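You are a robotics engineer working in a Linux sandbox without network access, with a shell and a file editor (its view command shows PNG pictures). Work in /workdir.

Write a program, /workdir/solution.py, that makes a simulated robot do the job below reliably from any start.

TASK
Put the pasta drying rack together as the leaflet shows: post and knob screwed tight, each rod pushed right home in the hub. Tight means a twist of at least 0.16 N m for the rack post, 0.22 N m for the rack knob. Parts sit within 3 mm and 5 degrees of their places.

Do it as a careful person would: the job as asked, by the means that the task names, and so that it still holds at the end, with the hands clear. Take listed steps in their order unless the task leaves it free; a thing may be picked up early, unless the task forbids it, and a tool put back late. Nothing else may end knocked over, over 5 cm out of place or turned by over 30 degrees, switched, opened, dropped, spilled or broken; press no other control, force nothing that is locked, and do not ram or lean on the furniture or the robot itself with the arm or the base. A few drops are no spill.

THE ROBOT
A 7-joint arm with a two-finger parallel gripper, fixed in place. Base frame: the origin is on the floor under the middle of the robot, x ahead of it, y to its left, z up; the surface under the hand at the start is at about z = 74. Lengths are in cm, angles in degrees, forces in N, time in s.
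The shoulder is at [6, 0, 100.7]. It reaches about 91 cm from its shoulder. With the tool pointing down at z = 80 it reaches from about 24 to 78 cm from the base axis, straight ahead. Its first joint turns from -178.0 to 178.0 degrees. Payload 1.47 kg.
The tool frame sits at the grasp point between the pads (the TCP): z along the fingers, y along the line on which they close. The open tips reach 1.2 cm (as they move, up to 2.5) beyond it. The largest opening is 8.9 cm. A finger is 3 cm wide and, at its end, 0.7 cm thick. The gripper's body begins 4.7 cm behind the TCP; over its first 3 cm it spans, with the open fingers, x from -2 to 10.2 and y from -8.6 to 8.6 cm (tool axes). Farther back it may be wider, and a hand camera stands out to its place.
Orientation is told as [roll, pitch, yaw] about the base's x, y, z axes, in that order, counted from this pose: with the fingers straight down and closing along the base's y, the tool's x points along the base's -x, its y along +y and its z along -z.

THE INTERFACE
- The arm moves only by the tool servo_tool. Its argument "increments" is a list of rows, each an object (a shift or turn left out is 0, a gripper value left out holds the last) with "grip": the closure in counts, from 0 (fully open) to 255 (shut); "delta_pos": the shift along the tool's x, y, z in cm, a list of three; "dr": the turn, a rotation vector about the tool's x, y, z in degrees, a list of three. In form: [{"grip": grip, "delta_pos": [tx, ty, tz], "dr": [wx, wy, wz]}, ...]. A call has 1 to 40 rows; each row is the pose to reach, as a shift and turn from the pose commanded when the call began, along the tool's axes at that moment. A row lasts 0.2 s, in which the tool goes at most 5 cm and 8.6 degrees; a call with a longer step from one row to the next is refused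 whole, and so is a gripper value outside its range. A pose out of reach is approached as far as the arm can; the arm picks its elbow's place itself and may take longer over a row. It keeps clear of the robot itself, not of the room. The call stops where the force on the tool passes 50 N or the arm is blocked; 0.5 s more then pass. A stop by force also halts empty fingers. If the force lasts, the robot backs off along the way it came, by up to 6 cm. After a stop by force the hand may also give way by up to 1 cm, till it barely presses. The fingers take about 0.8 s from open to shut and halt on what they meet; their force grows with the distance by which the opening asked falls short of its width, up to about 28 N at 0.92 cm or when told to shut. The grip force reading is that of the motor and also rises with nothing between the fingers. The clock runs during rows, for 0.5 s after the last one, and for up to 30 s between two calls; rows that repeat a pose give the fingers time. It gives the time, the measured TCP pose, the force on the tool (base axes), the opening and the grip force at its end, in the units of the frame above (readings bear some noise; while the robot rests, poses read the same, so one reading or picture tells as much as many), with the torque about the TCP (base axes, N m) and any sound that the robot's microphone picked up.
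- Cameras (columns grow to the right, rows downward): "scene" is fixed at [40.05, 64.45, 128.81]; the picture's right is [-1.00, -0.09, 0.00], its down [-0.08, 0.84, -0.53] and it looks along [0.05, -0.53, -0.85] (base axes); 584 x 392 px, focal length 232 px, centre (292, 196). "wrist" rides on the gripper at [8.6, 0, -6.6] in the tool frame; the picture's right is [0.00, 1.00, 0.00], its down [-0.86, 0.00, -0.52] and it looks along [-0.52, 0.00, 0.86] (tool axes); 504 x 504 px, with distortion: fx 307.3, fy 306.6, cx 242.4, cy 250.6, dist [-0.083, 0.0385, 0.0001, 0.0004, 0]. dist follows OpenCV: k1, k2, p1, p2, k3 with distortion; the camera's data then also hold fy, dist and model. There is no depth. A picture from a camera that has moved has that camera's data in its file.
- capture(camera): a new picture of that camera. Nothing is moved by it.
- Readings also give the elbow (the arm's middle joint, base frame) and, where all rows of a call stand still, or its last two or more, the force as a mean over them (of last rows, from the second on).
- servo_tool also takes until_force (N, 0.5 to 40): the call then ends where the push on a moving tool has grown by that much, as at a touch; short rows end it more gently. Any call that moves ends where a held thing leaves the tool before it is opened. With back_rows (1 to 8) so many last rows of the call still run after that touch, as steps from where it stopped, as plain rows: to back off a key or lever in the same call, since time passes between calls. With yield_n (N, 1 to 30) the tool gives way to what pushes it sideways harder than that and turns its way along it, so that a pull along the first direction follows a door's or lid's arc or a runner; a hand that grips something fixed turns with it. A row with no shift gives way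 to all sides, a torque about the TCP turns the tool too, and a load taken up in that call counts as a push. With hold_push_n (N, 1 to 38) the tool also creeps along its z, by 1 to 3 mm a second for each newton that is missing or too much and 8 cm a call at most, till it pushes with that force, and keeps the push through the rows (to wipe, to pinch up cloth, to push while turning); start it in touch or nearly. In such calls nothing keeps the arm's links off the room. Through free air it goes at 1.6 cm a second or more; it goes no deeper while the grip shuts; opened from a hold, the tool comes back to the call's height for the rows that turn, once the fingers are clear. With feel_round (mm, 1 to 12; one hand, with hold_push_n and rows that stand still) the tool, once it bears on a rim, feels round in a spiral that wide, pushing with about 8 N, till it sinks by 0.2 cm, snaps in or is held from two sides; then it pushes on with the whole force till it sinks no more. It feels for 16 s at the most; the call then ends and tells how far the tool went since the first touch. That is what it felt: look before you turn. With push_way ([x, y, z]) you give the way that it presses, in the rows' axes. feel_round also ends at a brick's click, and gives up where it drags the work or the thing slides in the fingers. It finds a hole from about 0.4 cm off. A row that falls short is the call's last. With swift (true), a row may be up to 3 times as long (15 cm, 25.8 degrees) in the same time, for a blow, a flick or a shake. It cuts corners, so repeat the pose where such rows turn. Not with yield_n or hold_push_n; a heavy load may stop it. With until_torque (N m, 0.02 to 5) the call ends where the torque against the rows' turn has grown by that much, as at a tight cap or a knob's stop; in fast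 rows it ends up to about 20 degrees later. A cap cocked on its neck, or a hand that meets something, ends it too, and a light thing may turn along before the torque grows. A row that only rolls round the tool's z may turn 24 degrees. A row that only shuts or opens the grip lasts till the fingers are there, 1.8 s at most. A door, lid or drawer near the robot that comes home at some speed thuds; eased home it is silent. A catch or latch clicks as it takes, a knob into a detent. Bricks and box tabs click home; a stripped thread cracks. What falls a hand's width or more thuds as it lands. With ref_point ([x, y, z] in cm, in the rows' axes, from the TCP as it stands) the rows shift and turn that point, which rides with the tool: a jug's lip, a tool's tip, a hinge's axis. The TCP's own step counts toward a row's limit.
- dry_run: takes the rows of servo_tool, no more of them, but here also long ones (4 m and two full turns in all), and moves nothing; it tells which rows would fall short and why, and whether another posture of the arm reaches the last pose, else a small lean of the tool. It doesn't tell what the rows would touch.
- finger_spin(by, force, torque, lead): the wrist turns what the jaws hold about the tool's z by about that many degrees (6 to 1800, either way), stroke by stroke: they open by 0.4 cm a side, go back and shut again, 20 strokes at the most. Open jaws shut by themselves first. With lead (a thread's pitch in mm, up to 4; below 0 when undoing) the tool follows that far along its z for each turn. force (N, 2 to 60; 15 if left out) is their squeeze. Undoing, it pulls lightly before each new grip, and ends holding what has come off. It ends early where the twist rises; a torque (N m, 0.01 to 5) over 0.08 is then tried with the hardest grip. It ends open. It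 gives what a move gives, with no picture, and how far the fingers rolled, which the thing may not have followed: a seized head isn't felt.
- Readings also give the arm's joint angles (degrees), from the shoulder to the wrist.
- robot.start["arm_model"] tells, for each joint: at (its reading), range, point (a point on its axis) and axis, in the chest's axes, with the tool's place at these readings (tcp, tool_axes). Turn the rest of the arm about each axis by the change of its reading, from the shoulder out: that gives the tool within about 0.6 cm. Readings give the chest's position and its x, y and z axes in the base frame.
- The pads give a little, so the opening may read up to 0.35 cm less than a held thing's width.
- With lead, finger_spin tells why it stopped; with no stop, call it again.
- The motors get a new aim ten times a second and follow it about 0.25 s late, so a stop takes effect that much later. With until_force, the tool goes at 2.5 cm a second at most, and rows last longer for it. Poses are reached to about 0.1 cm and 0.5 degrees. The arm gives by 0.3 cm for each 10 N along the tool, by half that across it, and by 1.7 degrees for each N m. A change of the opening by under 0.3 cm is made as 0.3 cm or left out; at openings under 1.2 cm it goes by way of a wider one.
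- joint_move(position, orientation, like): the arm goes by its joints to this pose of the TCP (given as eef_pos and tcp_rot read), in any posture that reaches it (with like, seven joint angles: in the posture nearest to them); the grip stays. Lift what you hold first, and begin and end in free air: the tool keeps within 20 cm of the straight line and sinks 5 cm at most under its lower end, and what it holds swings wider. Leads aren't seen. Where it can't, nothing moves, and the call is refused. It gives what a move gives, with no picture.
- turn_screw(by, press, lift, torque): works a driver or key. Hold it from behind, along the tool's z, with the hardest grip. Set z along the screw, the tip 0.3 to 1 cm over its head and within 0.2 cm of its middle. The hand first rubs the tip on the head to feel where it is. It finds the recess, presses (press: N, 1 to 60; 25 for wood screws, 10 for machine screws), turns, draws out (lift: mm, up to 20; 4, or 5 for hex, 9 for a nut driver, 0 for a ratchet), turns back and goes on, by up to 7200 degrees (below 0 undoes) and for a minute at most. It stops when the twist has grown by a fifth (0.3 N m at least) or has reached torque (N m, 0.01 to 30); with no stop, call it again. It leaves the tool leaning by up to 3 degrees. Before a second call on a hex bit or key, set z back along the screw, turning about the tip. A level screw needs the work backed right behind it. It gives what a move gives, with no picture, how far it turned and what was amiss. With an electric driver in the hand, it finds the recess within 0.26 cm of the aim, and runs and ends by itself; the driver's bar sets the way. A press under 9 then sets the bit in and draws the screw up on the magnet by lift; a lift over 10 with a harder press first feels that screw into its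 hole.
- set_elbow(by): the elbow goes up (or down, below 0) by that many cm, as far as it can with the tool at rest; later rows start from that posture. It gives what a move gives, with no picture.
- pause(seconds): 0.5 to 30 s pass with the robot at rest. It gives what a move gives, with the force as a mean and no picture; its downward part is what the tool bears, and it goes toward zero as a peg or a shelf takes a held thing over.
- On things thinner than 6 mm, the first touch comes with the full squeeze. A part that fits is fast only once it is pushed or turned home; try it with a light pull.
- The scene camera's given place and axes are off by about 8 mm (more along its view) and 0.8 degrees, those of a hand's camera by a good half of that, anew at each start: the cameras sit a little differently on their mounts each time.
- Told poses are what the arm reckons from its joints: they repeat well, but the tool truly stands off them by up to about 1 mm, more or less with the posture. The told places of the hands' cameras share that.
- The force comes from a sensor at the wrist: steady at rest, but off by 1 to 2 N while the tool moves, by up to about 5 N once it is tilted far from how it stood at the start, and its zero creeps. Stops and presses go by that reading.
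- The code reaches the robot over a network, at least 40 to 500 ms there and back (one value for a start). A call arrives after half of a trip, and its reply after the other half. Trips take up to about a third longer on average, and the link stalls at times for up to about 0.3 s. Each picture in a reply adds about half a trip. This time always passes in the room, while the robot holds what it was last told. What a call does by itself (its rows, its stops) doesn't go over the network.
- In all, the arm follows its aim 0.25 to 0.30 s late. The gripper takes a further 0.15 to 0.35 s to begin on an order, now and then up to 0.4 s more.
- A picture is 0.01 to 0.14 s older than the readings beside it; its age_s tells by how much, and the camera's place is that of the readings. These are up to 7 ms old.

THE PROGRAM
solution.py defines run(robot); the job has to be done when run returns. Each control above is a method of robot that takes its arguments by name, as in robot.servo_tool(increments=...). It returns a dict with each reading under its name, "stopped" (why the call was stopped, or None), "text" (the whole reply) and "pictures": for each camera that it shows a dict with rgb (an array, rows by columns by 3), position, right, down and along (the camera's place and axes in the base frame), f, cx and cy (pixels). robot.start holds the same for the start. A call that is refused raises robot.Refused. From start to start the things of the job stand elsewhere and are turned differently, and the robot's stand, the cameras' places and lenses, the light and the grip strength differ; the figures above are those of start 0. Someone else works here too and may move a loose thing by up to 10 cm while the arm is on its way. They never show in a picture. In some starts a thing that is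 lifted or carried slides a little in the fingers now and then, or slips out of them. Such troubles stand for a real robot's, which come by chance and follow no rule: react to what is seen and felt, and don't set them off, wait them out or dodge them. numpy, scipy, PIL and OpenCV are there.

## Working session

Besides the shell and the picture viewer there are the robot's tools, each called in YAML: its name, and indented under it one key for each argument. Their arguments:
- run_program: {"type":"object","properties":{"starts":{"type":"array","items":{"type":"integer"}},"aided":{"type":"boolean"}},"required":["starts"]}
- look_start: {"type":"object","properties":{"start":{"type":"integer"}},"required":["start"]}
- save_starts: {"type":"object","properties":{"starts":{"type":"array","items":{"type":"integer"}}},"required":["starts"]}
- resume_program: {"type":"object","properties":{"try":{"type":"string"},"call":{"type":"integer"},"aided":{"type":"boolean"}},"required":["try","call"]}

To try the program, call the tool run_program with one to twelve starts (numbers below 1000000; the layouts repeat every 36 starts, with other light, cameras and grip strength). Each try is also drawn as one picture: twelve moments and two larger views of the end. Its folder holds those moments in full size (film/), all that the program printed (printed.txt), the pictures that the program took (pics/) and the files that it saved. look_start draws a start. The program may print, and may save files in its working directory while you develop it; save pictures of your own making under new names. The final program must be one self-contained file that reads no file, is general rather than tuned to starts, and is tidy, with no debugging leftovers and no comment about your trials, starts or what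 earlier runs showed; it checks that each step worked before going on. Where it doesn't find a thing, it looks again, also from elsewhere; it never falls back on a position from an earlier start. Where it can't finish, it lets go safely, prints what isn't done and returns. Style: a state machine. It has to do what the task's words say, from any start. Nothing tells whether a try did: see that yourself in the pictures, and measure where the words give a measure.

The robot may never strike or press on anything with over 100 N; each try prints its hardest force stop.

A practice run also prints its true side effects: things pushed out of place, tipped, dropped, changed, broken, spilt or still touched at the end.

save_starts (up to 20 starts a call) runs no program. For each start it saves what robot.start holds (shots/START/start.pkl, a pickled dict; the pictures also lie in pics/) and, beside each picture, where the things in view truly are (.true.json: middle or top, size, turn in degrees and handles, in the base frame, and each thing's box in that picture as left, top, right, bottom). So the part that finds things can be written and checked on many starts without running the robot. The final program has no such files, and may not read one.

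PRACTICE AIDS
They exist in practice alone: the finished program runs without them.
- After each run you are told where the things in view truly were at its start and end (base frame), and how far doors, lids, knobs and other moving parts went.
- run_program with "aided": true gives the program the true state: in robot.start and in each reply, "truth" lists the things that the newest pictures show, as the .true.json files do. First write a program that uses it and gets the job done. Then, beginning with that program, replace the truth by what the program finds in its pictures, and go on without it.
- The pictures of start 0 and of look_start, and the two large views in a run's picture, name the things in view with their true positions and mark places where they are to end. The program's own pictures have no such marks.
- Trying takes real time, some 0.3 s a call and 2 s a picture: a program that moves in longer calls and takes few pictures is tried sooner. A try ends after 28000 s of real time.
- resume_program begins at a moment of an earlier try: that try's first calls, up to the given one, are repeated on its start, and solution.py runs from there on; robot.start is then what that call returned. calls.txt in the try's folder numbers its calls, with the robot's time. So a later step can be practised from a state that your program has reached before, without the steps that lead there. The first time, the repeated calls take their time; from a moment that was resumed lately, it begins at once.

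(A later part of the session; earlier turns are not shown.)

```bash
cd /workdir && sed -n 401,830p solution.py
```

```text
        r = x * x + y * y
        radial = 1 + k1 * r + k2 * r * r
        u = x * radial + 2 * p1 * x * y + p2 * (r + 2 * x * x)
        v = y * radial + 2 * p2 * x * y + p1 * (r + 2 * y * y)
        return np.stack([self.lens["f"] * u + self.lens["cx"],
                         self.lens["fy"] * v + self.lens["cy"]], -1)

    def framed(self, pixels, border=4):
        rows, columns = self.rgb.shape[:2]
        return ((pixels > border) & (pixels < np.array([columns, rows]) - 1 - border)).all(-1)

    def colours(self, pixels):
        return cv2.remap(self.rgb, pixels.astype(np.float32), None, cv2.INTER_LINEAR,
                         borderMode=cv2.BORDER_REPLICATE)

    def tints(self, rgb):
        """Warmth, greenness and lightness of colours, counted from those of the table."""
        r, g, b = np.moveaxis(np.log(rgb + 6) - self.camera.cast, -1, 0)
        return r - (g + b) / 2, g - (r + b) / 2, g

    def hidden(self, points, bodies, margin=0.1):
        """Which points have one of the bodies between them and the camera."""
        eye = self.pose.p
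        span, rays = norm(points - eye), unit(points - eye)
        hidden = np.zeros(len(points), bool)
        for body in bodies:
            along = rays @ (body.middle - eye)
            near = np.flatnonzero(~hidden & (norm(eye + rays * along[:, None] - body.middle)
                                             < body.bound + margin))
            t = along[near, None] + np.linspace(-1, 1, 25) * body.bound
            t = np.clip(t, 0, span[near, None] - 2 * margin - 0.3)
            hidden[near] = (body.distance(eye + rays[near, None] * t[..., None]) < margin).any(1)
        return hidden

    def edges(self, thing, reach, bodies, inner=False):
        """For points of a thing's silhouette: the picture's edge within reach pixels of each.

        With inner, the points are those of outlines that are seen against the thing itself.
        """
        eye = self.pose.p
        points, tangents, normals = thing.outline(eye, max(norm(thing.middle - eye), 10) / 70)
        outside = points + normals * norm(points - eye)[:, None] / 120
        pixels = self.project(points)
        keep = (self.framed(pixels) & ~self.hidden(outside, [*self.fingers, *bodies])
                & (self.hidden(eye + (outside - eye) * 9, [thing], 0) == inner))
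        if inner:
            keep &= ~self.hidden(outside, [thing], 0) & (thing.distance(outside) > 0)
        if keep.sum() < 8:
            return None
        points, tangents, normals, pixels = (a[keep] for a in (points, tangents, normals, pixels))
        along = unit(self.project(points + 0.01 * tangents) - pixels)
        across = along[:, ::-1] * [1, -1]
        gain = ((self.project(points + 0.01 * normals) - pixels) * across).sum(1) / 0.01
        across *= np.sign(gain)[:, None]

        step = max(0.5, reach / 12)
        s = np.arange(-reach - 5 * step, reach + 5.5 * step, step)
        line = pixels[:, None] + s[:, None] * across[:, None]
        rgb = sum(self.colours(line + k * along[:, None]) for k in (-1.5, 0, 1.5)) / 3
        slope = norm(gaussian_filter1d(rgb, 1.5, axis=1, order=1))
        before, at, after = slope[:, 4:-6], slope[:, 5:-5], slope[:, 6:-4]
        strength = at / (at + 4) * (at > 0.8) * (at >= before) * (at > after)
        if thing.shape.wooden:
            wood = ramp(self.tints(rgb)[0], 0.02, 0.25)
            wood_or_glare = np.maximum(ramp(wood, 0, 0.3), ramp(rgb[..., 0], 235, 250))
            strength *= wood_or_glare[:, :-10] * (1 + 3 * ramp(wood[:, :-10] - wood[:, 10:], 0, 0.6))
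        best = np.argmax(strength * np.exp(-0.5 * (s[5:-5] / reach) ** 2), axis=1)
        before, at, after, strength = (a[np.arange(len(best)), best] for a in (before, at, after, strength))
        peak = 0.5 * (before - after) / np.minimum(before - 2 * at + after, -1e-6)
        offset = s[5 + best] + step * np.clip(peak, -0.5, 0.5)
        return Edges(points, normals * np.abs(gain)[:, None], across, offset, ramp(strength, 0, 0.5))


@dataclass
class Edges:
    points: np.ndarray
    gain: np.ndarray
    across: np.ndarray
    offset: np.ndarray
    weight: np.ndarray

    def slopes(self, centre, frame):
        """How the offsets change with a shift (cm) and a turn (degrees) about centre."""
        turning = np.radians(np.cross(self.points - centre, self.gain))
        return np.hstack([self.gain @ frame, turning @ frame])


def fit(thing, views, spread, frame=np.eye(3), reach=12.0, bodies=(), calibrate=False):
    """Move a thing till its silhouette lies on the edges in the views.

    spread says how far it may be off (shifts and turns along the axes of frame). With
    calibrate, the camera's error on its mount is found along with it.
    """
    spread = np.r_[spread, np.repeat([0.6, 1.0], 3) * (calibrate or 1e-4), 0.3, [0.7] * 2 * len(views)]
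    moved = np.zeros(len(spread))
    for reach in np.maximum(3.0, reach * np.array([1, 1, 0.6, 0.35, 0.2, 0])[(0 if reach > 4 else 4):]):
        blocks, seen = [], []
        for k, view in enumerate(views):
            edges = view.edges(thing, reach, bodies)
            if edges is not None:
                block = np.zeros((len(edges.offset), len(spread)))
                block[:, :6] = edges.slopes(thing.middle, frame)
                block[:, 6:12] = -edges.slopes(view.pose.p, view.pose.R)
                block[:, 12] = 1
                block[:, 13 + 2 * k:15 + 2 * k] = edges.across
                blocks.append(block)
                seen.append(edges)
        if not seen:
            return Thing(thing.shape, thing.pose)
        J = np.vstack(blocks)
        offset = np.concatenate([edges.offset for edges in seen])
        weight = np.concatenate([edges.weight for edges in seen])
        share = np.concatenate([[min(1, 25 / len(edges.weight))] * len(edges.weight) for edges in seen])
        miss = offset
        for scale in np.geomspace(reach, max(0.5, reach / 8), 6):
            weighted = J.T * weight * share / (1 + (miss / scale) ** 2) / max(1.0, reach / 6) ** 2
            step = np.linalg.solve(weighted @ J + np.diag(spread ** -2), weighted @ offset - moved / spread ** 2)
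            miss = offset - J @ step
        moved[:12] += step[:12]
        pose = thing.pose.turned(rotation(frame @ step[3:6]), thing.middle).shifted(frame @ step[:3])
        borne = (weight > 0.3) & (np.abs(miss) < 1.0)
        ends = np.abs(unit(J[:, :3] @ frame.T) @ pose.z) > 0.5
        support = borne.mean()
        if thing.shape.length > 4 * thing.shape.radius and ends.any():
            support = 0.6 * support + 0.4 * borne[ends].mean()
        thing = Thing(thing.shape, pose, float(support))
        if calibrate:
            views[0].camera.error @= Pose(step[6:9], rotation(step[9:12]))
    return thing


ON_TABLE = [1.0, 1.0, 0.01, 0.01, 0.01, 0.01]
ANYHOW = [1.0, 1.0, 1.0, 8.0, 8.0, 8.0]
GOOD, FAIR, POOR = 0.8, 0.55, 0.35


def track(thing, views, spread, frame=np.eye(3), reach=12.0, bodies=()):
    """Like fit, but where that fails it begins anew from places further off."""
    best = fit(thing, views, spread, frame, reach, bodies)
    shifts = [thing.pose.z * along for along in (1, -1, 2, -2, 3, -3)]
    shifts += [*(frame * np.minimum(spread[:3], 1.0)).T, *(-frame * np.minimum(spread[:3], 1.0)).T]
    for shift in shifts:
        if best.support < GOOD and 0.3 < norm(shift) and norm(shift @ frame / spread[:3]) < 3.5:
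            other = fit(Thing(thing.shape, thing.pose.shifted(shift)), views, spread, frame, reach, bodies)
            best = other if other.support > best.support + 0.05 else best
    return best


def woodiness(thing, views):
    """How much of a thing's axis, as far as it is in the views, shows the colour of wood."""
    points = thing.pose(UP * np.linspace(0.2, 0.85, 20)[:, None] * thing.shape.length)
    warmth = []
    for view in views:
        pixels = view.project(points)
        shown = view.framed(pixels) & ~view.hidden(points, view.fingers)
        warmth += list(view.tints(view.colours(pixels[None]))[0][0, shown])
    return np.sum(np.array(warmth) > 0.15) / max(1, len(warmth))


def likelihood(thing, views, bodies):
    """How well a fitted thing's silhouette, inner outlines and height agree with the views."""
    inner = [edges for edges in (view.edges(thing, 5, bodies, inner=True) for view in views) if edges]
    borne = np.concatenate([[], *((edges.weight > 0.3) & (np.abs(edges.offset) < 1.5) for edges in inner)])
    return thing.support + 0.5 * (borne - 0.4).sum() / (len(borne) + 30) - ramp(TABLE - thing.lowest(), 0.3, 1.3)


def identify(thing, views, bodies=()):
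    """Find how a thing lies, from its rough place: upright, upside down or on its side."""
    first = fit(thing, views, ANYHOW, bodies=bodies)
    if thing.shape in (ROD, POST):
        return first if first.support > GOOD else track(first, views, ANYHOW, bodies=bodies)
    merits = {first: likelihood(first, views, bodies) + 0.02}

    def consider(guess):
        seen = fit(guess, views, [1, 1, 1, 15, 15, 15], bodies=bodies)
        merits[seen] = likelihood(seen, views, bodies)

    for axis in (UP, -UP, *heading(np.arange(0, 360, 45)), *(heading(np.arange(0, 360, 60)) - UP)):
        if max(merits.values()) < 0.92:
            consider(Thing.around(thing.shape, thing.middle, axis))
    consider(max(merits, key=merits.get).flipped())
    return max(merits, key=merits.get)


def hole_bearing(hub, views, bodies):
    """The bearing (0 to 60) of the holes in an upright hub's rim, and how clearly they show."""
    turns, heights = np.arange(0, 360, 0.5), np.linspace(-0.9, 0.9, 19)
    out = heading(turns)
    rim = hub.pose.p + UP * (HOLE_HEIGHT - SEATS[HUB]) + out * HUB.radius
    r = np.hypot(heights[:, None], np.radians(np.arange(-15, 15.1, 0.5)) * HUB.radius)
    inside, around = ramp(HOLE_RADIUS - r, -0.03, 0.06), (r > HOLE_RADIUS + 0.05) & (r < HOLE_RADIUS + 0.35)
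    pattern = around / around.sum() - inside / inside.sum()
    total, weights = 0, 1e-6
    for view in views:
        light = view.tints(view.colours(view.project(rim + UP * heights[:, None, None])))[2]
        dark = sum(correlate1d(row, part, mode="wrap") for row, part in zip(light, pattern))
        facing = (out * unit((view.pose.p - rim) * [1, 1, 0])).sum(1)
        seen = view.framed(view.project(rim), 20) & ~view.hidden(rim + out * 0.3, [*view.fingers, *bodies], 0.6)
        weight = gaussian_filter1d(ramp(facing, 0.55, 0.95) * seen, 6, mode="wrap").reshape(6, -1)
        total, weights = total + (dark.reshape(6, -1) * weight).sum(0), weights + weight.sum(0)
    score = total / weights
    peak = np.argmax(score)
    near = np.arange(-14, 15)
    share = np.maximum(0, score[(peak + near) % len(score)] - 0.4 * score[peak]) + 1e-9
    return (peak + near @ share / share.sum()) * 0.5, float(score[peak])


def rectangle(x0, x1, half_width):
    return np.array([[x0, -half_width], [x1, -half_width], [x1, half_width], [x0, half_width]])


def circle(radius):
    return heading(np.arange(0, 360, 10))[:, :2] * radius


class Overview:
    """The tints of the table as seen from straight above, put together from several views."""
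    STEP = 0.3
    CORNER = np.array([8.0, -66.0])

    def __init__(self, views, level, bodies=()):
        cells = np.stack(np.mgrid[:325, :490], -1) * self.STEP + self.CORNER
        self.points = np.dstack([cells, np.full(cells.shape[:2], level)])
        coarse = self.points[2::5, 2::5]
        total, weights = 0, 0
        for view in views:
            pixels = view.project(self.points)
            hidden = view.hidden(coarse.reshape(-1, 3), [*view.fingers, *bodies], 0.8)
            hidden = np.kron(hidden.reshape(coarse.shape[:2]), np.ones((5, 5), bool))
            weight = (view.framed(pixels) & ~hidden) * unit(view.pose.p - self.points)[..., 2] ** 24
            total = total + np.stack(view.tints(view.colours(pixels))) * weight
            weights = weights + weight
        self.seen = weights > 0
        self.warm, self.green, self.light = (self.blurred(t / np.maximum(weights, 1e-30), 0.25) for t in total)

    def blurred(self, image, size):
        return cv2.GaussianBlur(image.astype(np.float32), (0, 0), size / self.STEP)

    def room(self, mask):
        """For each cell of a mask, how far away its border is."""
        return cv2.distanceTransform(np.pad(mask, 1).astype(np.uint8), cv2.DIST_L2, 3)[1:-1, 1:-1] * self.STEP

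    def table_tints(self):
        """The commonest tints, which are those of the bare table."""
        tints = np.stack([self.warm, self.green, self.light], -1)[self.seen][::7]
        common = np.median(tints, axis=0)
        for limit in (0.1, 0.05, 0.03):
            common = np.median(tints[norm(tints[:, :2] - common[:2]) < limit], axis=0)
        return common

    def cool_patches(self, warmth):
        """The large patches that are neither dark nor more than so much warmer than the table."""
        cool = self.seen & (self.blurred(self.warm - self.green, 0.4) < warmth) & (self.light > -1.0)
        _, labels, stats, _ = cv2.connectedComponentsWithStats((self.room(cool) > 1.0).astype(np.uint8))
        return (labels > 0) & (stats[labels, cv2.CC_STAT_AREA] * self.STEP ** 2 > 800)

    def bare(self):
        """Where the table's top is seen with nothing on it."""
        return self.cool_patches(0.06) & (np.abs(self.blurred(self.green, 0.6)) < 0.035)

    def table(self):
        """The table's top, within its wooden rim."""
        inside = np.zeros(self.seen.shape, np.uint8)
        cells = cv2.findNonZero(self.cool_patches(0.13).astype(np.uint8))
        if cells is not None:
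            cv2.fillConvexPoly(inside, cv2.convexHull(cells), 1)
        return inside > 0

    def rims(self, image, contrast, where):
        """A map whose sum over a shape tells how much of its rim lies on a drop in the image."""
        slope = np.stack(np.gradient(self.blurred(image, 0.2)))
        slope *= (where & (self.room(self.seen) > 1)) / np.maximum(np.hypot(*slope), contrast * self.STEP)
        return -(np.gradient(slope[0], axis=0) + np.gradient(slope[1], axis=1)).astype(np.float32)

    def matches(self, rims, outline, angles=(0,), open_back=False):
        """For each cell: how much of an outline is borne out there at best, and at which angle.

        With open_back, the outline counts less and less along its x, and its far side not at all.
        """
        size, depth = int(norm(outline).max() / self.STEP) + 2, outline[:, 0].max()
        length = norm(outline - np.roll(outline, 1, axis=0)).sum() / self.STEP / (1 + open_back)
        offsets = np.stack(np.mgrid[-size:size + 1, -size:size + 1], -1) * self.STEP
        scores, turns = np.zeros_like(rims), np.zeros_like(rims)
        for angle in angles:
            corners = (outline @ rotation(UP * angle)[:2, :2].T / self.STEP + size)[:, ::-1]
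            shape = np.zeros((2 * size + 1, 2 * size + 1), np.uint8)
            cv2.fillPoly(shape, [np.round(corners * 16).astype(np.int32)], 1, shift=4)
            weights = shape * (1 - open_back * offsets @ heading(angle)[:2] / depth) / length
            score = cv2.filter2D(rims, -1, weights.astype(np.float32), borderType=cv2.BORDER_CONSTANT)
            turns[score > scores] = angle
            scores = np.maximum(scores, score)
        return scores, turns

    def best(self, matches, least, taken=()):
        """The pose of the best match that lies in none of the things taken, if it is good enough."""
        scores, turns = matches
        cells = np.argwhere(scores > least)
        for thing in taken:
            cells = cells[thing.distance(self.points[tuple(cells.T)] * [1, 1, 0] + UP * thing.middle[2]) > 0.45]
        if not len(cells):
            return None
        cell = tuple(cells[np.argmax(scores[tuple(cells.T)])])
        return Pose(self.points[cell], rotation(UP * turns[cell]))

    def cell(self, point):
        index = np.round((point[:2] - self.CORNER) / self.STEP).astype(int)
        return tuple(np.clip(index, 0, np.array(self.seen.shape) - 1))

    def paleness(self):
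        return np.minimum(self.warm, 0.1) - 1.5 * self.green + 0.3 * self.light


POST_OUTLINE = np.array([[-11.8, -1.5], [6.2, -1.5], [6.2, -0.7], [10.5, -0.7],
                         [10.5, 0.7], [6.2, 0.7], [6.2, 1.5], [-11.8, 1.5]])
# Heights of the parts' places over the table; then the distances from its place, along its axis,
# at which a part meets the rack and at which it comes to rest before it is screwed down.
SEATS = {POST: 3.57, HUB: 21.57, KNOB: 25.97}
MEETS = {POST: 1.45, HUB: 5.6, KNOB: 1.2, ROD: 2.8}
RESTS = {POST: 0.55, HUB: 0.0, KNOB: 0.7, ROD: 0.0}
HOLE_HEIGHT, HOLE_RADIUS, HOLE_END, DROOP = 22.87, 0.6, 1.4, 2.1


class Scene:
    """What is known of the things on the table."""

    def __init__(self, shoulder):
        self.robot = Thing(SHOULDER, Pose(shoulder - UP * 32))
        self.foot = self.leaflet = self.overview = None
        self.stands, self.loose = [], []
        self.stack = []
        self.hole_bearing = 0.0
        self.filled = set()

    def home(self, shape, hole=0):
        """A part in its place on the rack."""
        base = self.foot.pose.p
        if shape is not ROD:
            return Thing(shape, Pose(base + UP * SEATS[shape]))
        out = heading(self.hole_bearing + 60 * hole)
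        return Thing(ROD, Pose(base + UP * HOLE_HEIGHT + out * HOLE_END, axes(out, UP)))

    def left(self, shape, hole=0):
        """A part as it rests on the rack when it has been put on and let go."""
        return self.hanging(hole) if shape is ROD else Thing(shape, self.home(shape).pose.shifted(UP * RESTS[shape]))

    def hanging(self, hole):
        """A rod in its hole, drooping as the play lets it."""
        pose = self.home(ROD, hole).pose
        return Thing(ROD, pose.turned(rotation(-DROOP * pose.y), pose([0, 0, 1.4])))

    def rack(self):
        return [self.home(shape) for shape in self.stack] + [self.hanging(hole) for hole in self.filled]

    def bodies(self, but=None):
        bodies = [self.robot, self.leaflet, self.foot, *self.stands, *self.loose, *self.rack()]
        return [body for body in bodies if body is not None and body is not but]

    def tall(self):
        return [body for body in (self.leaflet, *self.rack()) if body is not None]

    def read_surroundings(self, views):
        """Find the table, the leaflet, the boards and the foot; tells whether the foot is found."""
        warm, green, light = Overview(views, TABLE).table_tints()
        views[0].camera.cast += light + np.array([warm - green, 0, -warm - 2 * green]) * 2 / 3
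        low = self.overview = Overview(views, TABLE + 0.6, self.rack())
        table = low.table()
        self.top, low.table_room = low.room(~table) < 0.7, low.room(table)
        self.read_leaflet(low)
        upright = [self.leaflet] if self.leaflet else []

        rims = low.rims(low.green + 0.2 * low.light, 0.03, self.top)
        self.stands = []
        board = low.best(low.matches(rims, rectangle(-10, 10, 11.5), range(0, 180, 2)), 0.55, upright)
        if board:
            self.stands += [Box(board, (-10, -11.5, -1), (10, 11.5, 0.3))]
            self.stands += [Box(board, (x - 0.5, -11, 0), (x + 0.5, 11, 2.0)) for x in (-5.5, 5.5)]
        taken = upright + self.stands[:1]
        board = low.best(low.matches(rims, rectangle(-14, 14, 6.5), range(0, 180, 2)), 0.55, taken)
        if board:
            green = low.blurred(low.green, 1.0)
            end = max(board([[10, 0, 0.3], [-10, 0, 0.3]]), key=lambda point: green[low.cell(point)])
            cup = fit(Thing(CUP, Pose(end)), views, [0.4, 0.4, 0.01, 0.01, 0.01, 0.01], reach=5)
            self.stands += [Box(board, (-14.1, -6.6, -1), (14.1, 6.6, 0.3)), cup]

        high = Overview(views, TABLE + 3.4, upright)
        found = high.best(high.matches(high.rims(high.paleness(), 0.05, self.top), circle(FOOT.radius)), 0.6)
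        if found:
            self.foot = fit(Thing(FOOT, Pose(found.p - 3.4 * UP)), views, ON_TABLE, bodies=self.rack())
        return found is not None

    def read_leaflet(self, low):
        """Find the leaflet's lower edge; once that is known, a match far from it has to be a clear one."""
        rims = low.rims(low.paleness(), 0.05, self.top)
        matches = low.matches(rims, rectangle(0, 10, Leaflet.WIDTH / 2), range(-50, 51, 2), open_back=True)
        least = np.where(norm(low.points - self.leaflet.pose.p) < 12, 0.75, 0.9) if self.leaflet else 0.6
        found = low.best(matches, np.where(low.table_room > 4, least, np.inf))
        if found:
            self.leaflet = Leaflet(found.shifted(-0.6 * UP))

    def read_parts(self, views, leniency=0.0):
        """Find the parts that aren't on the rack yet; with leniency, fainter matches count too."""
        over = Overview(views, TABLE + 2.4, self.tall())
        light = over.rims(ramp(over.warm, 0.03, 0.25), 0.3, self.top)
        dark = over.rims(ramp(over.warm, 0.15, 0.35) * ramp(-over.green, -0.05, 0), 0.4, self.top)
        self.loose = []
        for shape, rims, outline, angles in ((HUB, dark, circle(HUB.radius), [0]),
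                                             (POST, light, POST_OUTLINE, range(0, 360, 4)),
                                             (ROD, light, rectangle(-8.5, 8.5, 0.5), range(0, 180, 3)),
                                             (KNOB, light, circle(KNOB.radius), [0])):
            missing = 6 - len(self.filled) if shape is ROD else int(shape not in self.stack)
            matches = over.matches(rims, outline, angles if missing else [])
            merits, taken = {}, list(self.loose)
            for _ in range(missing + 2):
                match = over.best(matches, (0.3 if shape is HUB else 0.56) * (1 - leniency), taken)
                if not match or sum(thing.support > FAIR for thing in merits) == missing:
                    break
                guess = Thing.around(shape, match.p, match.x if len(angles) > 1 else UP)
                thing = identify(guess, views, self.tall())
                if all(other.distance(thing.middle) > 0 for other in (*self.loose, *merits)):
                    merits[thing] = thing.support + 0.7 * matches[0][over.cell(match.p)]
                taken += [guess, thing]
            self.loose += sorted(merits, key=merits.get, reverse=True)[:missing]


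class Setback(Exception):
    """A step didn't work; the message tells what was seen or felt."""


class NoWay(Setback):
    """The arm can't get to a pose."""
```

```bash
cd /workdir && sed -n 831,1215p solution.py
```

```text
WIDE_OPEN = 8.9


class Arm:
    """The robot's controls, in terms of poses; load is the thing held, in the tool's frame."""

    def __init__(self, robot):
        self.robot, self.kinematics, self.camera = robot, Kinematics(robot.start), Camera()
        self.load, self.width = None, 0.0
        self.read(robot.start)

    def read(self, reply):
        turn = Rotation.from_euler("xyz", reply["tcp_rot"], degrees=True).as_matrix()
        self.pose = Pose(reply["eef_pos"], turn @ TOOL_DOWN)
        self.q = np.array(reply["joint angles"], float)
        self.gap = float(reply["finger_gap"])
        slipped = "left the tool" in str(reply.get("stopped")) or self.gap < self.width - max(0.3, 0.3 * self.width)
        if self.load and slipped:
            name, self.load = self.load.shape.name, None
            raise Setback(f"the {name} has left the fingers")
        return reply

    def call(self, control, **arguments):
        try:
            return self.read(getattr(self.robot, control)(**arguments))
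        except self.robot.Refused as refusal:
            raise Setback(f"{control} was refused: {refusal}") from None

    def look(self):
        picture = self.robot.capture(camera="wrist")["pictures"]["wrist"]
        return View(self.camera, picture, self.pose, self.gap)

    def held(self):
        return self.load.carried(self.pose)

    def follow(self, poses, **options):
        """Run through poses; tells whether the tool was stopped on the way."""
        for first in range(0, len(poses), 40):
            here = self.pose
            rows = [{"delta_pos": here.local(pose.p).tolist(), "dr": rotation_vector(here.R.T @ pose.R).tolist()}
                    for pose in poses[first:first + 40]]
            if self.call("servo_tool", increments=rows, **options)["stopped"]:
                return True
        return False

    def glide(self, pose, step=2.0):
        """Go straight to a pose through free air."""
        if self.follow(self.pose.steps_to(pose, step, 6.0)):
            raise Setback("the hand was stopped on its way")

    def feel(self, pose, force, step=0.1):
        """Go straight toward a pose till the push has grown by force; tells whether it has."""
        return self.follow(self.pose.steps_to(pose, step, 2.0), until_force=force)

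    def roll(self, angle):
        """Turn the hand about the line of its fingers."""
        turns = np.linspace(0, angle, 2 + int(abs(angle) / 20))[1:]
        if self.follow([self.pose @ Pose(R=rotation(UP * turn)) for turn in turns]):
            raise Setback("the hand was stopped as it turned")

    def open(self, gap):
        self.load = None
        counts = int(np.clip(round((8.92 - gap) / 0.0351), 0, 255))
        self.call("servo_tool", increments=[{"grip": counts}])

    def shut(self):
        self.call("servo_tool", increments=[{"grip": 255}])

    def carried(self):
        balls = hand_balls(self.gap)
        return np.vstack([balls, self.load.balls()]) if self.load else balls

    def detours(self, q):
        """Postures that hold the tool higher than q does, or off to a side."""
        pose = self.kinematics.pose(q)
        outward = bearing(pose.p - self.kinematics.shoulder)
        shifts = [UP * lift + aside for lift in (5, 12, 22, 34) for aside in (0, -8 * pose.z, -12 * heading(outward))]
        shifts += [UP * lift + heading(outward + turn) * reach
                   for turn in range(0, 360, 60) for lift, reach in ((2, 9), (6, 18), (24, 18))]
        postures, strain = self.kinematics.inverse([pose.shifted(shift) for shift in shifts], [q] * len(shifts))
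        raised = [q - turn * np.eye(7)[1] for turn in (6, 14, 25, 40) if q[1] - turn > -35]
        return [*postures[np.isfinite(strain) & (np.abs(postures - q).max(1) < 90)], *raised]

    def route(self, goal, bodies, margin):
        """The postures along the shortest route to the goal that is clear of the bodies, if any."""
        kinematics, carried, ends = self.kinematics, self.carried(), np.array([self.q, goal])
        room_at_ends = clearance(*kinematics.balls(ends, carried), bodies)
        off_mast = min(11.0, kinematics.mast_room(ends).min() - 0.5)

        @cache
        def clear(a, b):
            path = np.linspace(nodes[a], nodes[b], 2 + int(np.abs(nodes[b] - nodes[a]).max() / 2))
            leeway = room_at_ends - 0.3 + margin / 30 * norm(path[:, None] - ends)
            room = clearance(*kinematics.balls(path, carried), bodies)
            return kinematics.mast_room(path).min() > off_mast and (room > np.minimum(leeway.min(1), margin)).all()

        nodes = np.array([*ends, *self.detours(self.q), *self.detours(goal)])
        lengths = 12 + norm((nodes[:, None] - nodes) * [1, 1, 0.6, 0.7, 0.3, 0.3, 0.2])
        lengths[[k for k in range(2, len(nodes)) if not clear(k, k)]] = np.inf
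        while True:
            total, towards_goal = dijkstra(lengths, indices=1, return_predecessors=True)
            if not np.isfinite(total[0]):
                return None
            path = [0]
            while path[-1] != 1:
                path.append(towards_goal[path[-1]])
            blocked = [(a, b) for a, b in zip(path, path[1:]) if not clear(min(a, b), max(a, b))]
            if not blocked:
                return nodes[path]
            for a, b in blocked:
                lengths[a, b] = lengths[b, a] = np.inf

    def legs(self, a, b):
        """The postures that cut the way from a to b into legs on which the tool goes fairly straight."""
        path = self.kinematics.forward(np.linspace(a, b, 9))[0]
        bulge = norm(path - np.linspace(path[0], path[-1], 9)).max()
        if bulge < 14 and path[:, 2].min() > min(path[0, 2], path[-1, 2]) - 3:
            return [b]
        return self.legs(a, (a + b) / 2) + self.legs((a + b) / 2, b)

    def waypoints(self, goal, bodies):
        for margin in (3.0, 1.2):
            path = self.route(goal, bodies, margin)
            if path is not None:
                return [q for a, b in zip(path, path[1:]) for q in self.legs(a, b)]
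        raise NoWay("no clear way is found for the arm")

    def swing_to(self, pose, q):
        """Go to a pose along the way that a steady turn of the joints to posture q gives."""
        if q[5] > 5:
            angles = Rotation.from_matrix(pose.R @ TOOL_DOWN).as_euler("xyz", degrees=True)
            try:
                reply = self.robot.joint_move(position=pose.p.tolist(), orientation=angles.tolist(), like=q.tolist())
                return self.read(reply)["stopped"]
            except self.robot.Refused:
                pass
        n = 2 + int(np.abs(q - self.q).sum() / 12)
        corners = [self.pose, *map(self.kinematics.pose, np.linspace(self.q, q, n)[1:-1]), pose]
        return self.follow([step for a, b in zip(corners, corners[1:]) for step in a.steps_to(b, 3.5, 7.0)])

    def travel(self, pose, posture, bodies):
        """Go to a pose in free air, round the bodies."""
        for _ in range(5):
            waypoints = self.waypoints(posture, bodies)
            for q in waypoints:
                if self.swing_to(pose if q is waypoints[-1] else self.kinematics.pose(q), q):
                    raise Setback("the arm was stopped on its way")
                if np.abs(self.q - q).max() > 12:
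                    break
            shift, turn = self.pose.gap_to(pose)
            if shift < 0.6 and turn < 2:
                return
        raise NoWay("the arm doesn't get where it should")


HOVER = 7.0


def tool_axes(yaw, tilt):
    """The tool pointing down with its camera toward yaw, then tilted toward that side."""
    return rotation(UP * yaw) @ rotation([0, -tilt, 0]) @ np.diag([1.0, -1.0, -1.0])


def looking_at(target, distance, yaw, tilt):
    R = tool_axes(yaw, tilt)
    return Pose(target - R @ MOUNT(unit([0, -0.12, 1]) * distance), R)


@dataclass
class Grip:
    """A way to hold a thing: the tool's pose in the thing's frame, up to a turn about its axis."""
    pose: Pose
    width: float
    opening: float
    cost: float
    hover: float = HOVER

    def tools(self, thing):
        """The tool's poses for this grip, all round a thing."""
        frame = Pose(thing.pose.p, axes(thing.pose.z, UP + [1e-3, 0, 0]))
        turns = range(0, 360, 15)
        if abs(thing.pose.z[2]) < 0.7:
            turns = (-50, -40, -30, -20, -12, -6, 0, 6, 12, 20, 30, 40, 50)
        return [frame @ self.pose.turned(rotation(UP * (turn + 180 * (self.pose.z[0] > 1e-6))), np.zeros(3))
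                for turn in turns]


def grip_at(height, radius, lean, depth, aside=0.0, slack=1.6, cost=0.0, hover=HOVER):
    """lean is the angle from the thing's axis to the hand, above 0 with the camera toward its
    underside; the finger tips reach depth beyond the point of the axis at height."""
    R = rotation([0, lean, 0]) @ np.diag([1.0, -1.0, -1.0])
    p = UP * height + R @ [aside, 0, depth - tip_depth(2 * radius)]
    return Grip(Pose(p, R), 2 * radius, min(2 * radius + slack, WIDE_OPEN), cost, hover)


# Where the fingers may take each part: (low, high, radius, heights in the order of preference).
BANDS = {POST: [(0.2, 17.8, 1.5, (9.5, 11, 8, 12.5, 14, 6.5, 5, 15.5, 3))],
         HUB: [(2.6, 4.3, 1.92, (3.7,)), (0.2, 2.4, 4.2, (1.3,))],
         KNOB: [(1.95, 3.05, 1.7, (2.5,))],
         ROD: [(0.2, 16.8, 0.5, (8.5, 7.5, 9.5, 6.5, 5.5, 10.5, 12.5, 4, 14.5, 2))]}
# The leans, with their costs, at which a part is put on the rack.
MOUNTING_LEANS = {POST: {55: 0, 45: 0.3, 65: 0.3},
                  HUB: {0: 0, 25: 1, -25: 1, 45: 2, 55: 2.5, 65: 3},
                  KNOB: {0: 0, 25: 0.5, -25: 0.5, 45: 2, 55: 2.5},
                  ROD: {-90: 0, -100: 0.3, -80: 0.3, -115: 0.8, -65: 0.8, -125: 1.5, 65: 3}}
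ANY_LEAN = {side * lean: 0 for lean in (0, 25, 40, 55, 70, 90, 115, 130, 155, 180) for side in (1, -1)}


def grips(shape, leans):
    """The grips that hold a shape well enough, the best first."""
    thing, found = Thing(shape, Pose()), []
    for low, high, radius, heights in BANDS[shape]:
        line = np.linspace(low, high, int((high - low) * 20))[:, None] * UP
        fingers = hand_balls(2 * radius + 0.3)
        asides = (0,) if high - low > 5 else (0, -0.7, 0.7)
        for (rank, height), lean, depth, aside in product(enumerate(heights), leans, (1.15, 0.85, 0.55, 0.3), asides):
            grip = grip_at(height, radius, lean, depth, aside)
            x, _, z = grip.pose.local(line).T
            back = tip_depth(grip.width) - z
            hold = ((np.abs(x) < 1.35) & (back > 0.2) & (back < 3)).sum() / 20
            if hold >= 0.6 and (thing.distance(grip.pose(fingers[:, :3])) - fingers[:, 3]).min() > 0.1:
                tip_unseen = shape is ROD and angle_between(grip.pose.inverse().p - MOUNT.p, MOUNT.z) > 37
                cost = (leans[lean] + 0.15 * rank + 0.8 * (1.15 - depth) + 0.3 * abs(aside)
                        + max(0, min(2.0, high - low) - hold) + 2 * (radius > 4) + 2 * tip_unseen)
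                found += [grip_at(height, radius, lean, depth, aside, slack, cost + extra)
                          for slack, extra in ((1.6, 0), (0.8, 0.5))]
    return sorted(found, key=lambda grip: grip.cost)


def lift_from_table(thing):
    return UP * 5


def lift_from_rack(thing):
    """The shift from a part's place to where it waits before it is put on."""
    if thing.shape is ROD:
        return thing.pose.z * (MEETS[ROD] + 1.2) + UP * 3
    return UP * (MEETS[thing.shape] + 3)


@dataclass
class Stop:
    """Where the tool takes or leaves a thing, and the pose and posture from which it gets there."""
    cost: float
    thing: Thing = None
    tool: Pose = None
    hover: Pose = None
    posture: np.ndarray = None


class Planner:
    """Chooses grips and viewpoints; unrest makes it try others than those that seem best."""

    def __init__(self, kinematics, scene):
        self.kinematics, self.scene = kinematics, scene
        self.unrest, self.dice = 0.0, np.random.default_rng(0)

    def whim(self, count=None):
        return self.unrest * self.dice.random(count)

    def stop(self, grip, things, bodies, way=None, limit=np.inf, lift=lift_from_table, room_needed=0.12):
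        """The best stop for a grip on one of the things, given as (thing, cost).

        way(thing) is the shift by which the thing comes in; without it the open hand comes in
        along its fingers and lifts the thing.
        """
        options = [(thing, tool, cost) for thing, cost in things for tool in grip.tools(thing)
                   if tool.z[2] < -0.3 and norm(tool.p - 24.7 * tool.z - self.kinematics.shoulder) < 73]
        if not options:
            return Stop(np.inf)
        p, R = np.array([tool.p for _, tool, _ in options]), np.array([tool.R for _, tool, _ in options])
        back = -grip.hover * R[:, :, 2]
        aside = np.array([(way or lift)(thing) for thing, _, _ in options])
        wide, narrow = hand_balls(grip.opening), hand_balls(grip.width)
        room = np.full(len(options), np.inf)
        for balls, shift in ((narrow, 0), (wide, 0), (wide, 0.3 * back), (wide, back),
                             (narrow, 0.4 * aside), (narrow, aside)):
            some = room > room_needed
            if some.any():
                points = (p + shift)[some, None] + balls[:, :3] @ R[some].transpose(0, 2, 1)
                room[some] = np.minimum(room[some], clearance(points, balls[:, 3], bodies))
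        costs = (np.array([cost for _, _, cost in options]) + 2.0 * np.maximum(0, 0.5 - room)
                 + 2.0 * np.abs(R[:, 2, 1]) + 0.5 * (1 + R[:, 2, 2]) + 12 * np.maximum(0, R[:, 2, 2] + 0.5)
                 + self.whim(len(options)))
        chosen = [k for k in np.argsort(costs) if room[k] > room_needed and costs[k] < limit][:60]
        if not chosen:
            return Stop(np.inf)
        tools = [options[k][1] for k in chosen]
        q, strain = self.kinematics.postures(tools)
        ends = [[tool.shifted(shift[k]) for tool, k in zip(tools, chosen)] for shift in (back, aside)]
        solved = [self.kinematics.inverse(poses, q) for poses in ends]
        for other, other_strain in solved:
            strain = np.maximum(strain, np.where(np.abs(other - q).max(1) < 50, other_strain, np.inf))
        points, radii = self.kinematics.balls(q, wide[:0])
        total = costs[chosen] + np.where(clearance(points, radii, bodies) > 1, strain, np.inf)
        k, end = np.argmin(total), int(way is not None)
        return Stop(total[k], options[chosen[k]][0], tools[k], ends[end][k], solved[end][0][k])

    def move(self, thing, leans, places, way):
        """The best (grip, pick, place) that takes a loose thing to one of the places, if any."""
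        bodies = self.scene.bodies(but=thing)
        either = [(thing, 0)] + [(thing.flipped(), 0)] * (thing.shape is ROD)
        best, limit = None, 20.0
        for grip in grips(thing.shape, leans):
            if grip.cost > limit - 1.0:
                break
            grip.cost += self.whim()
            pick = self.stop(grip, either, bodies, None, limit - grip.cost)
            if grip.cost + pick.cost < limit:
                place = self.stop(grip, places, bodies, way, limit - grip.cost - pick.cost)
                if grip.cost + pick.cost + place.cost < limit:
                    best, limit = (grip, pick, place), grip.cost + pick.cost + place.cost
        return best

    def next_move(self, thing, home):
        """The move that brings a part a step nearer its home, and whether it takes it right there.

        A hub or knob that lies on its side is first stood upright, and one that stands upside down
        is first laid on its side. What can't be mounted from where it lies is laid on the bare table.
        """
        if thing.shape in (POST, ROD):
            aims = ["home", "side"]
        elif thing.pose.z[2] > 0.7:
            aims = ["home", "upright", "side"]
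        else:
            aims = ["upright", "home", "side"] if thing.pose.z[2] > -0.5 else ["side"]
        for aim in aims:
            if aim == "home":
                plan = self.move(thing, MOUNTING_LEANS[thing.shape], [(home, 0)], lift_from_rack)
            else:
                plan = self.move(thing, ANY_LEAN, self.rests(thing, aim == "upright"), lift_from_table)
            if plan:
                return plan, aim == "home"
        return None, False

    def rests(self, thing, upright):
        """Places on the bare table for a thing, as (thing, cost)."""
        over, bodies = self.scene.overview, self.scene.bodies(but=thing)
        spots = (over.points * [1, 1, 0] + UP * (TABLE + 1))[::8, ::8][over.room(over.bare())[::8, ::8] > 4]
        reach = norm((spots - self.kinematics.shoulder)[:, :2])
        room = np.min([body.distance(spots) for body in bodies], axis=0)
        merit = np.minimum(room, 14) - 0.5 * np.maximum(0, np.abs(reach - 48) - 8) - 0.04 * norm(spots - thing.middle)
        places = []
        for _ in range(min(3, len(spots))):
            spot = spots[np.argmax(merit)]
            inward = bearing(self.kinematics.shoulder - spot)
            for turn in [0] if upright else range(-120, 121, 30):
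                place = Thing.around(thing.shape, spot, UP if upright else heading(inward + turn))
                place = place.resting(TABLE + 1.5 * (thing.shape is ROD))
                balls = place.balls()
                if (all(over.table_room[over.cell(ball)] > 3 for ball in balls)
                        and clearance(balls[:, :3] + UP * 2, balls[:, 3], bodies) > 1.5):
                    places.append((place, abs(abs(turn) - 60) / 60 + 0.1 * (14 - merit.max())))
            merit = np.where(norm(spots - spot) > 12, merit, -99)
        return places

    def vantages(self, target, distance, slant, count, bodies):
        """Tool poses, with postures, that show a point from sides as different as can be."""
        outward = bearing(target - self.kinematics.shoulder)
        poses = [looking_at(target, distance, outward + yaw, tilt)
                 for yaw in range(-140, 141, 20) for tilt in (-20, -5, 10, 25, 45, 60)]
        q, strain = self.kinematics.postures(poses)
        room = clearance(*self.kinematics.balls(q, hand_balls(WIDE_OPEN)), bodies)
        eyes = np.array([pose(MOUNT.p) for pose in poses])
        rays = unit(eyes - target)
        sight = target + rays[:, None] * np.linspace(5, distance, 20)[:, None]
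        blocked = clearance(sight, 0, [body for body in bodies if body.distance(target) > 0.5]) < 1.5
        cost = strain + 3 * blocked + ((np.degrees(np.arccos(rays[:, 2])) - slant) / 15) ** 2
        cost = np.where(room > 3, cost + self.whim(len(poses)), np.inf)
        sides = np.hstack([rays, 0.3 * np.array([pose.x for pose in poses])])
        chosen = []
        for _ in range(count):
            crowd = sum(4 * np.exp(-(norm(sides - sides[k]) / 0.6) ** 2) for k in chosen)
            if np.isfinite(cost.min()):
                chosen.append(int(np.argmin(cost + crowd)))
                cost[chosen[-1]] = np.inf
        return [(poses[k], q[k]) for k in sorted(chosen)]


class State(Enum):
    SURVEY = auto()
    CALIBRATE = auto()
    TAKE_STOCK = auto()
```

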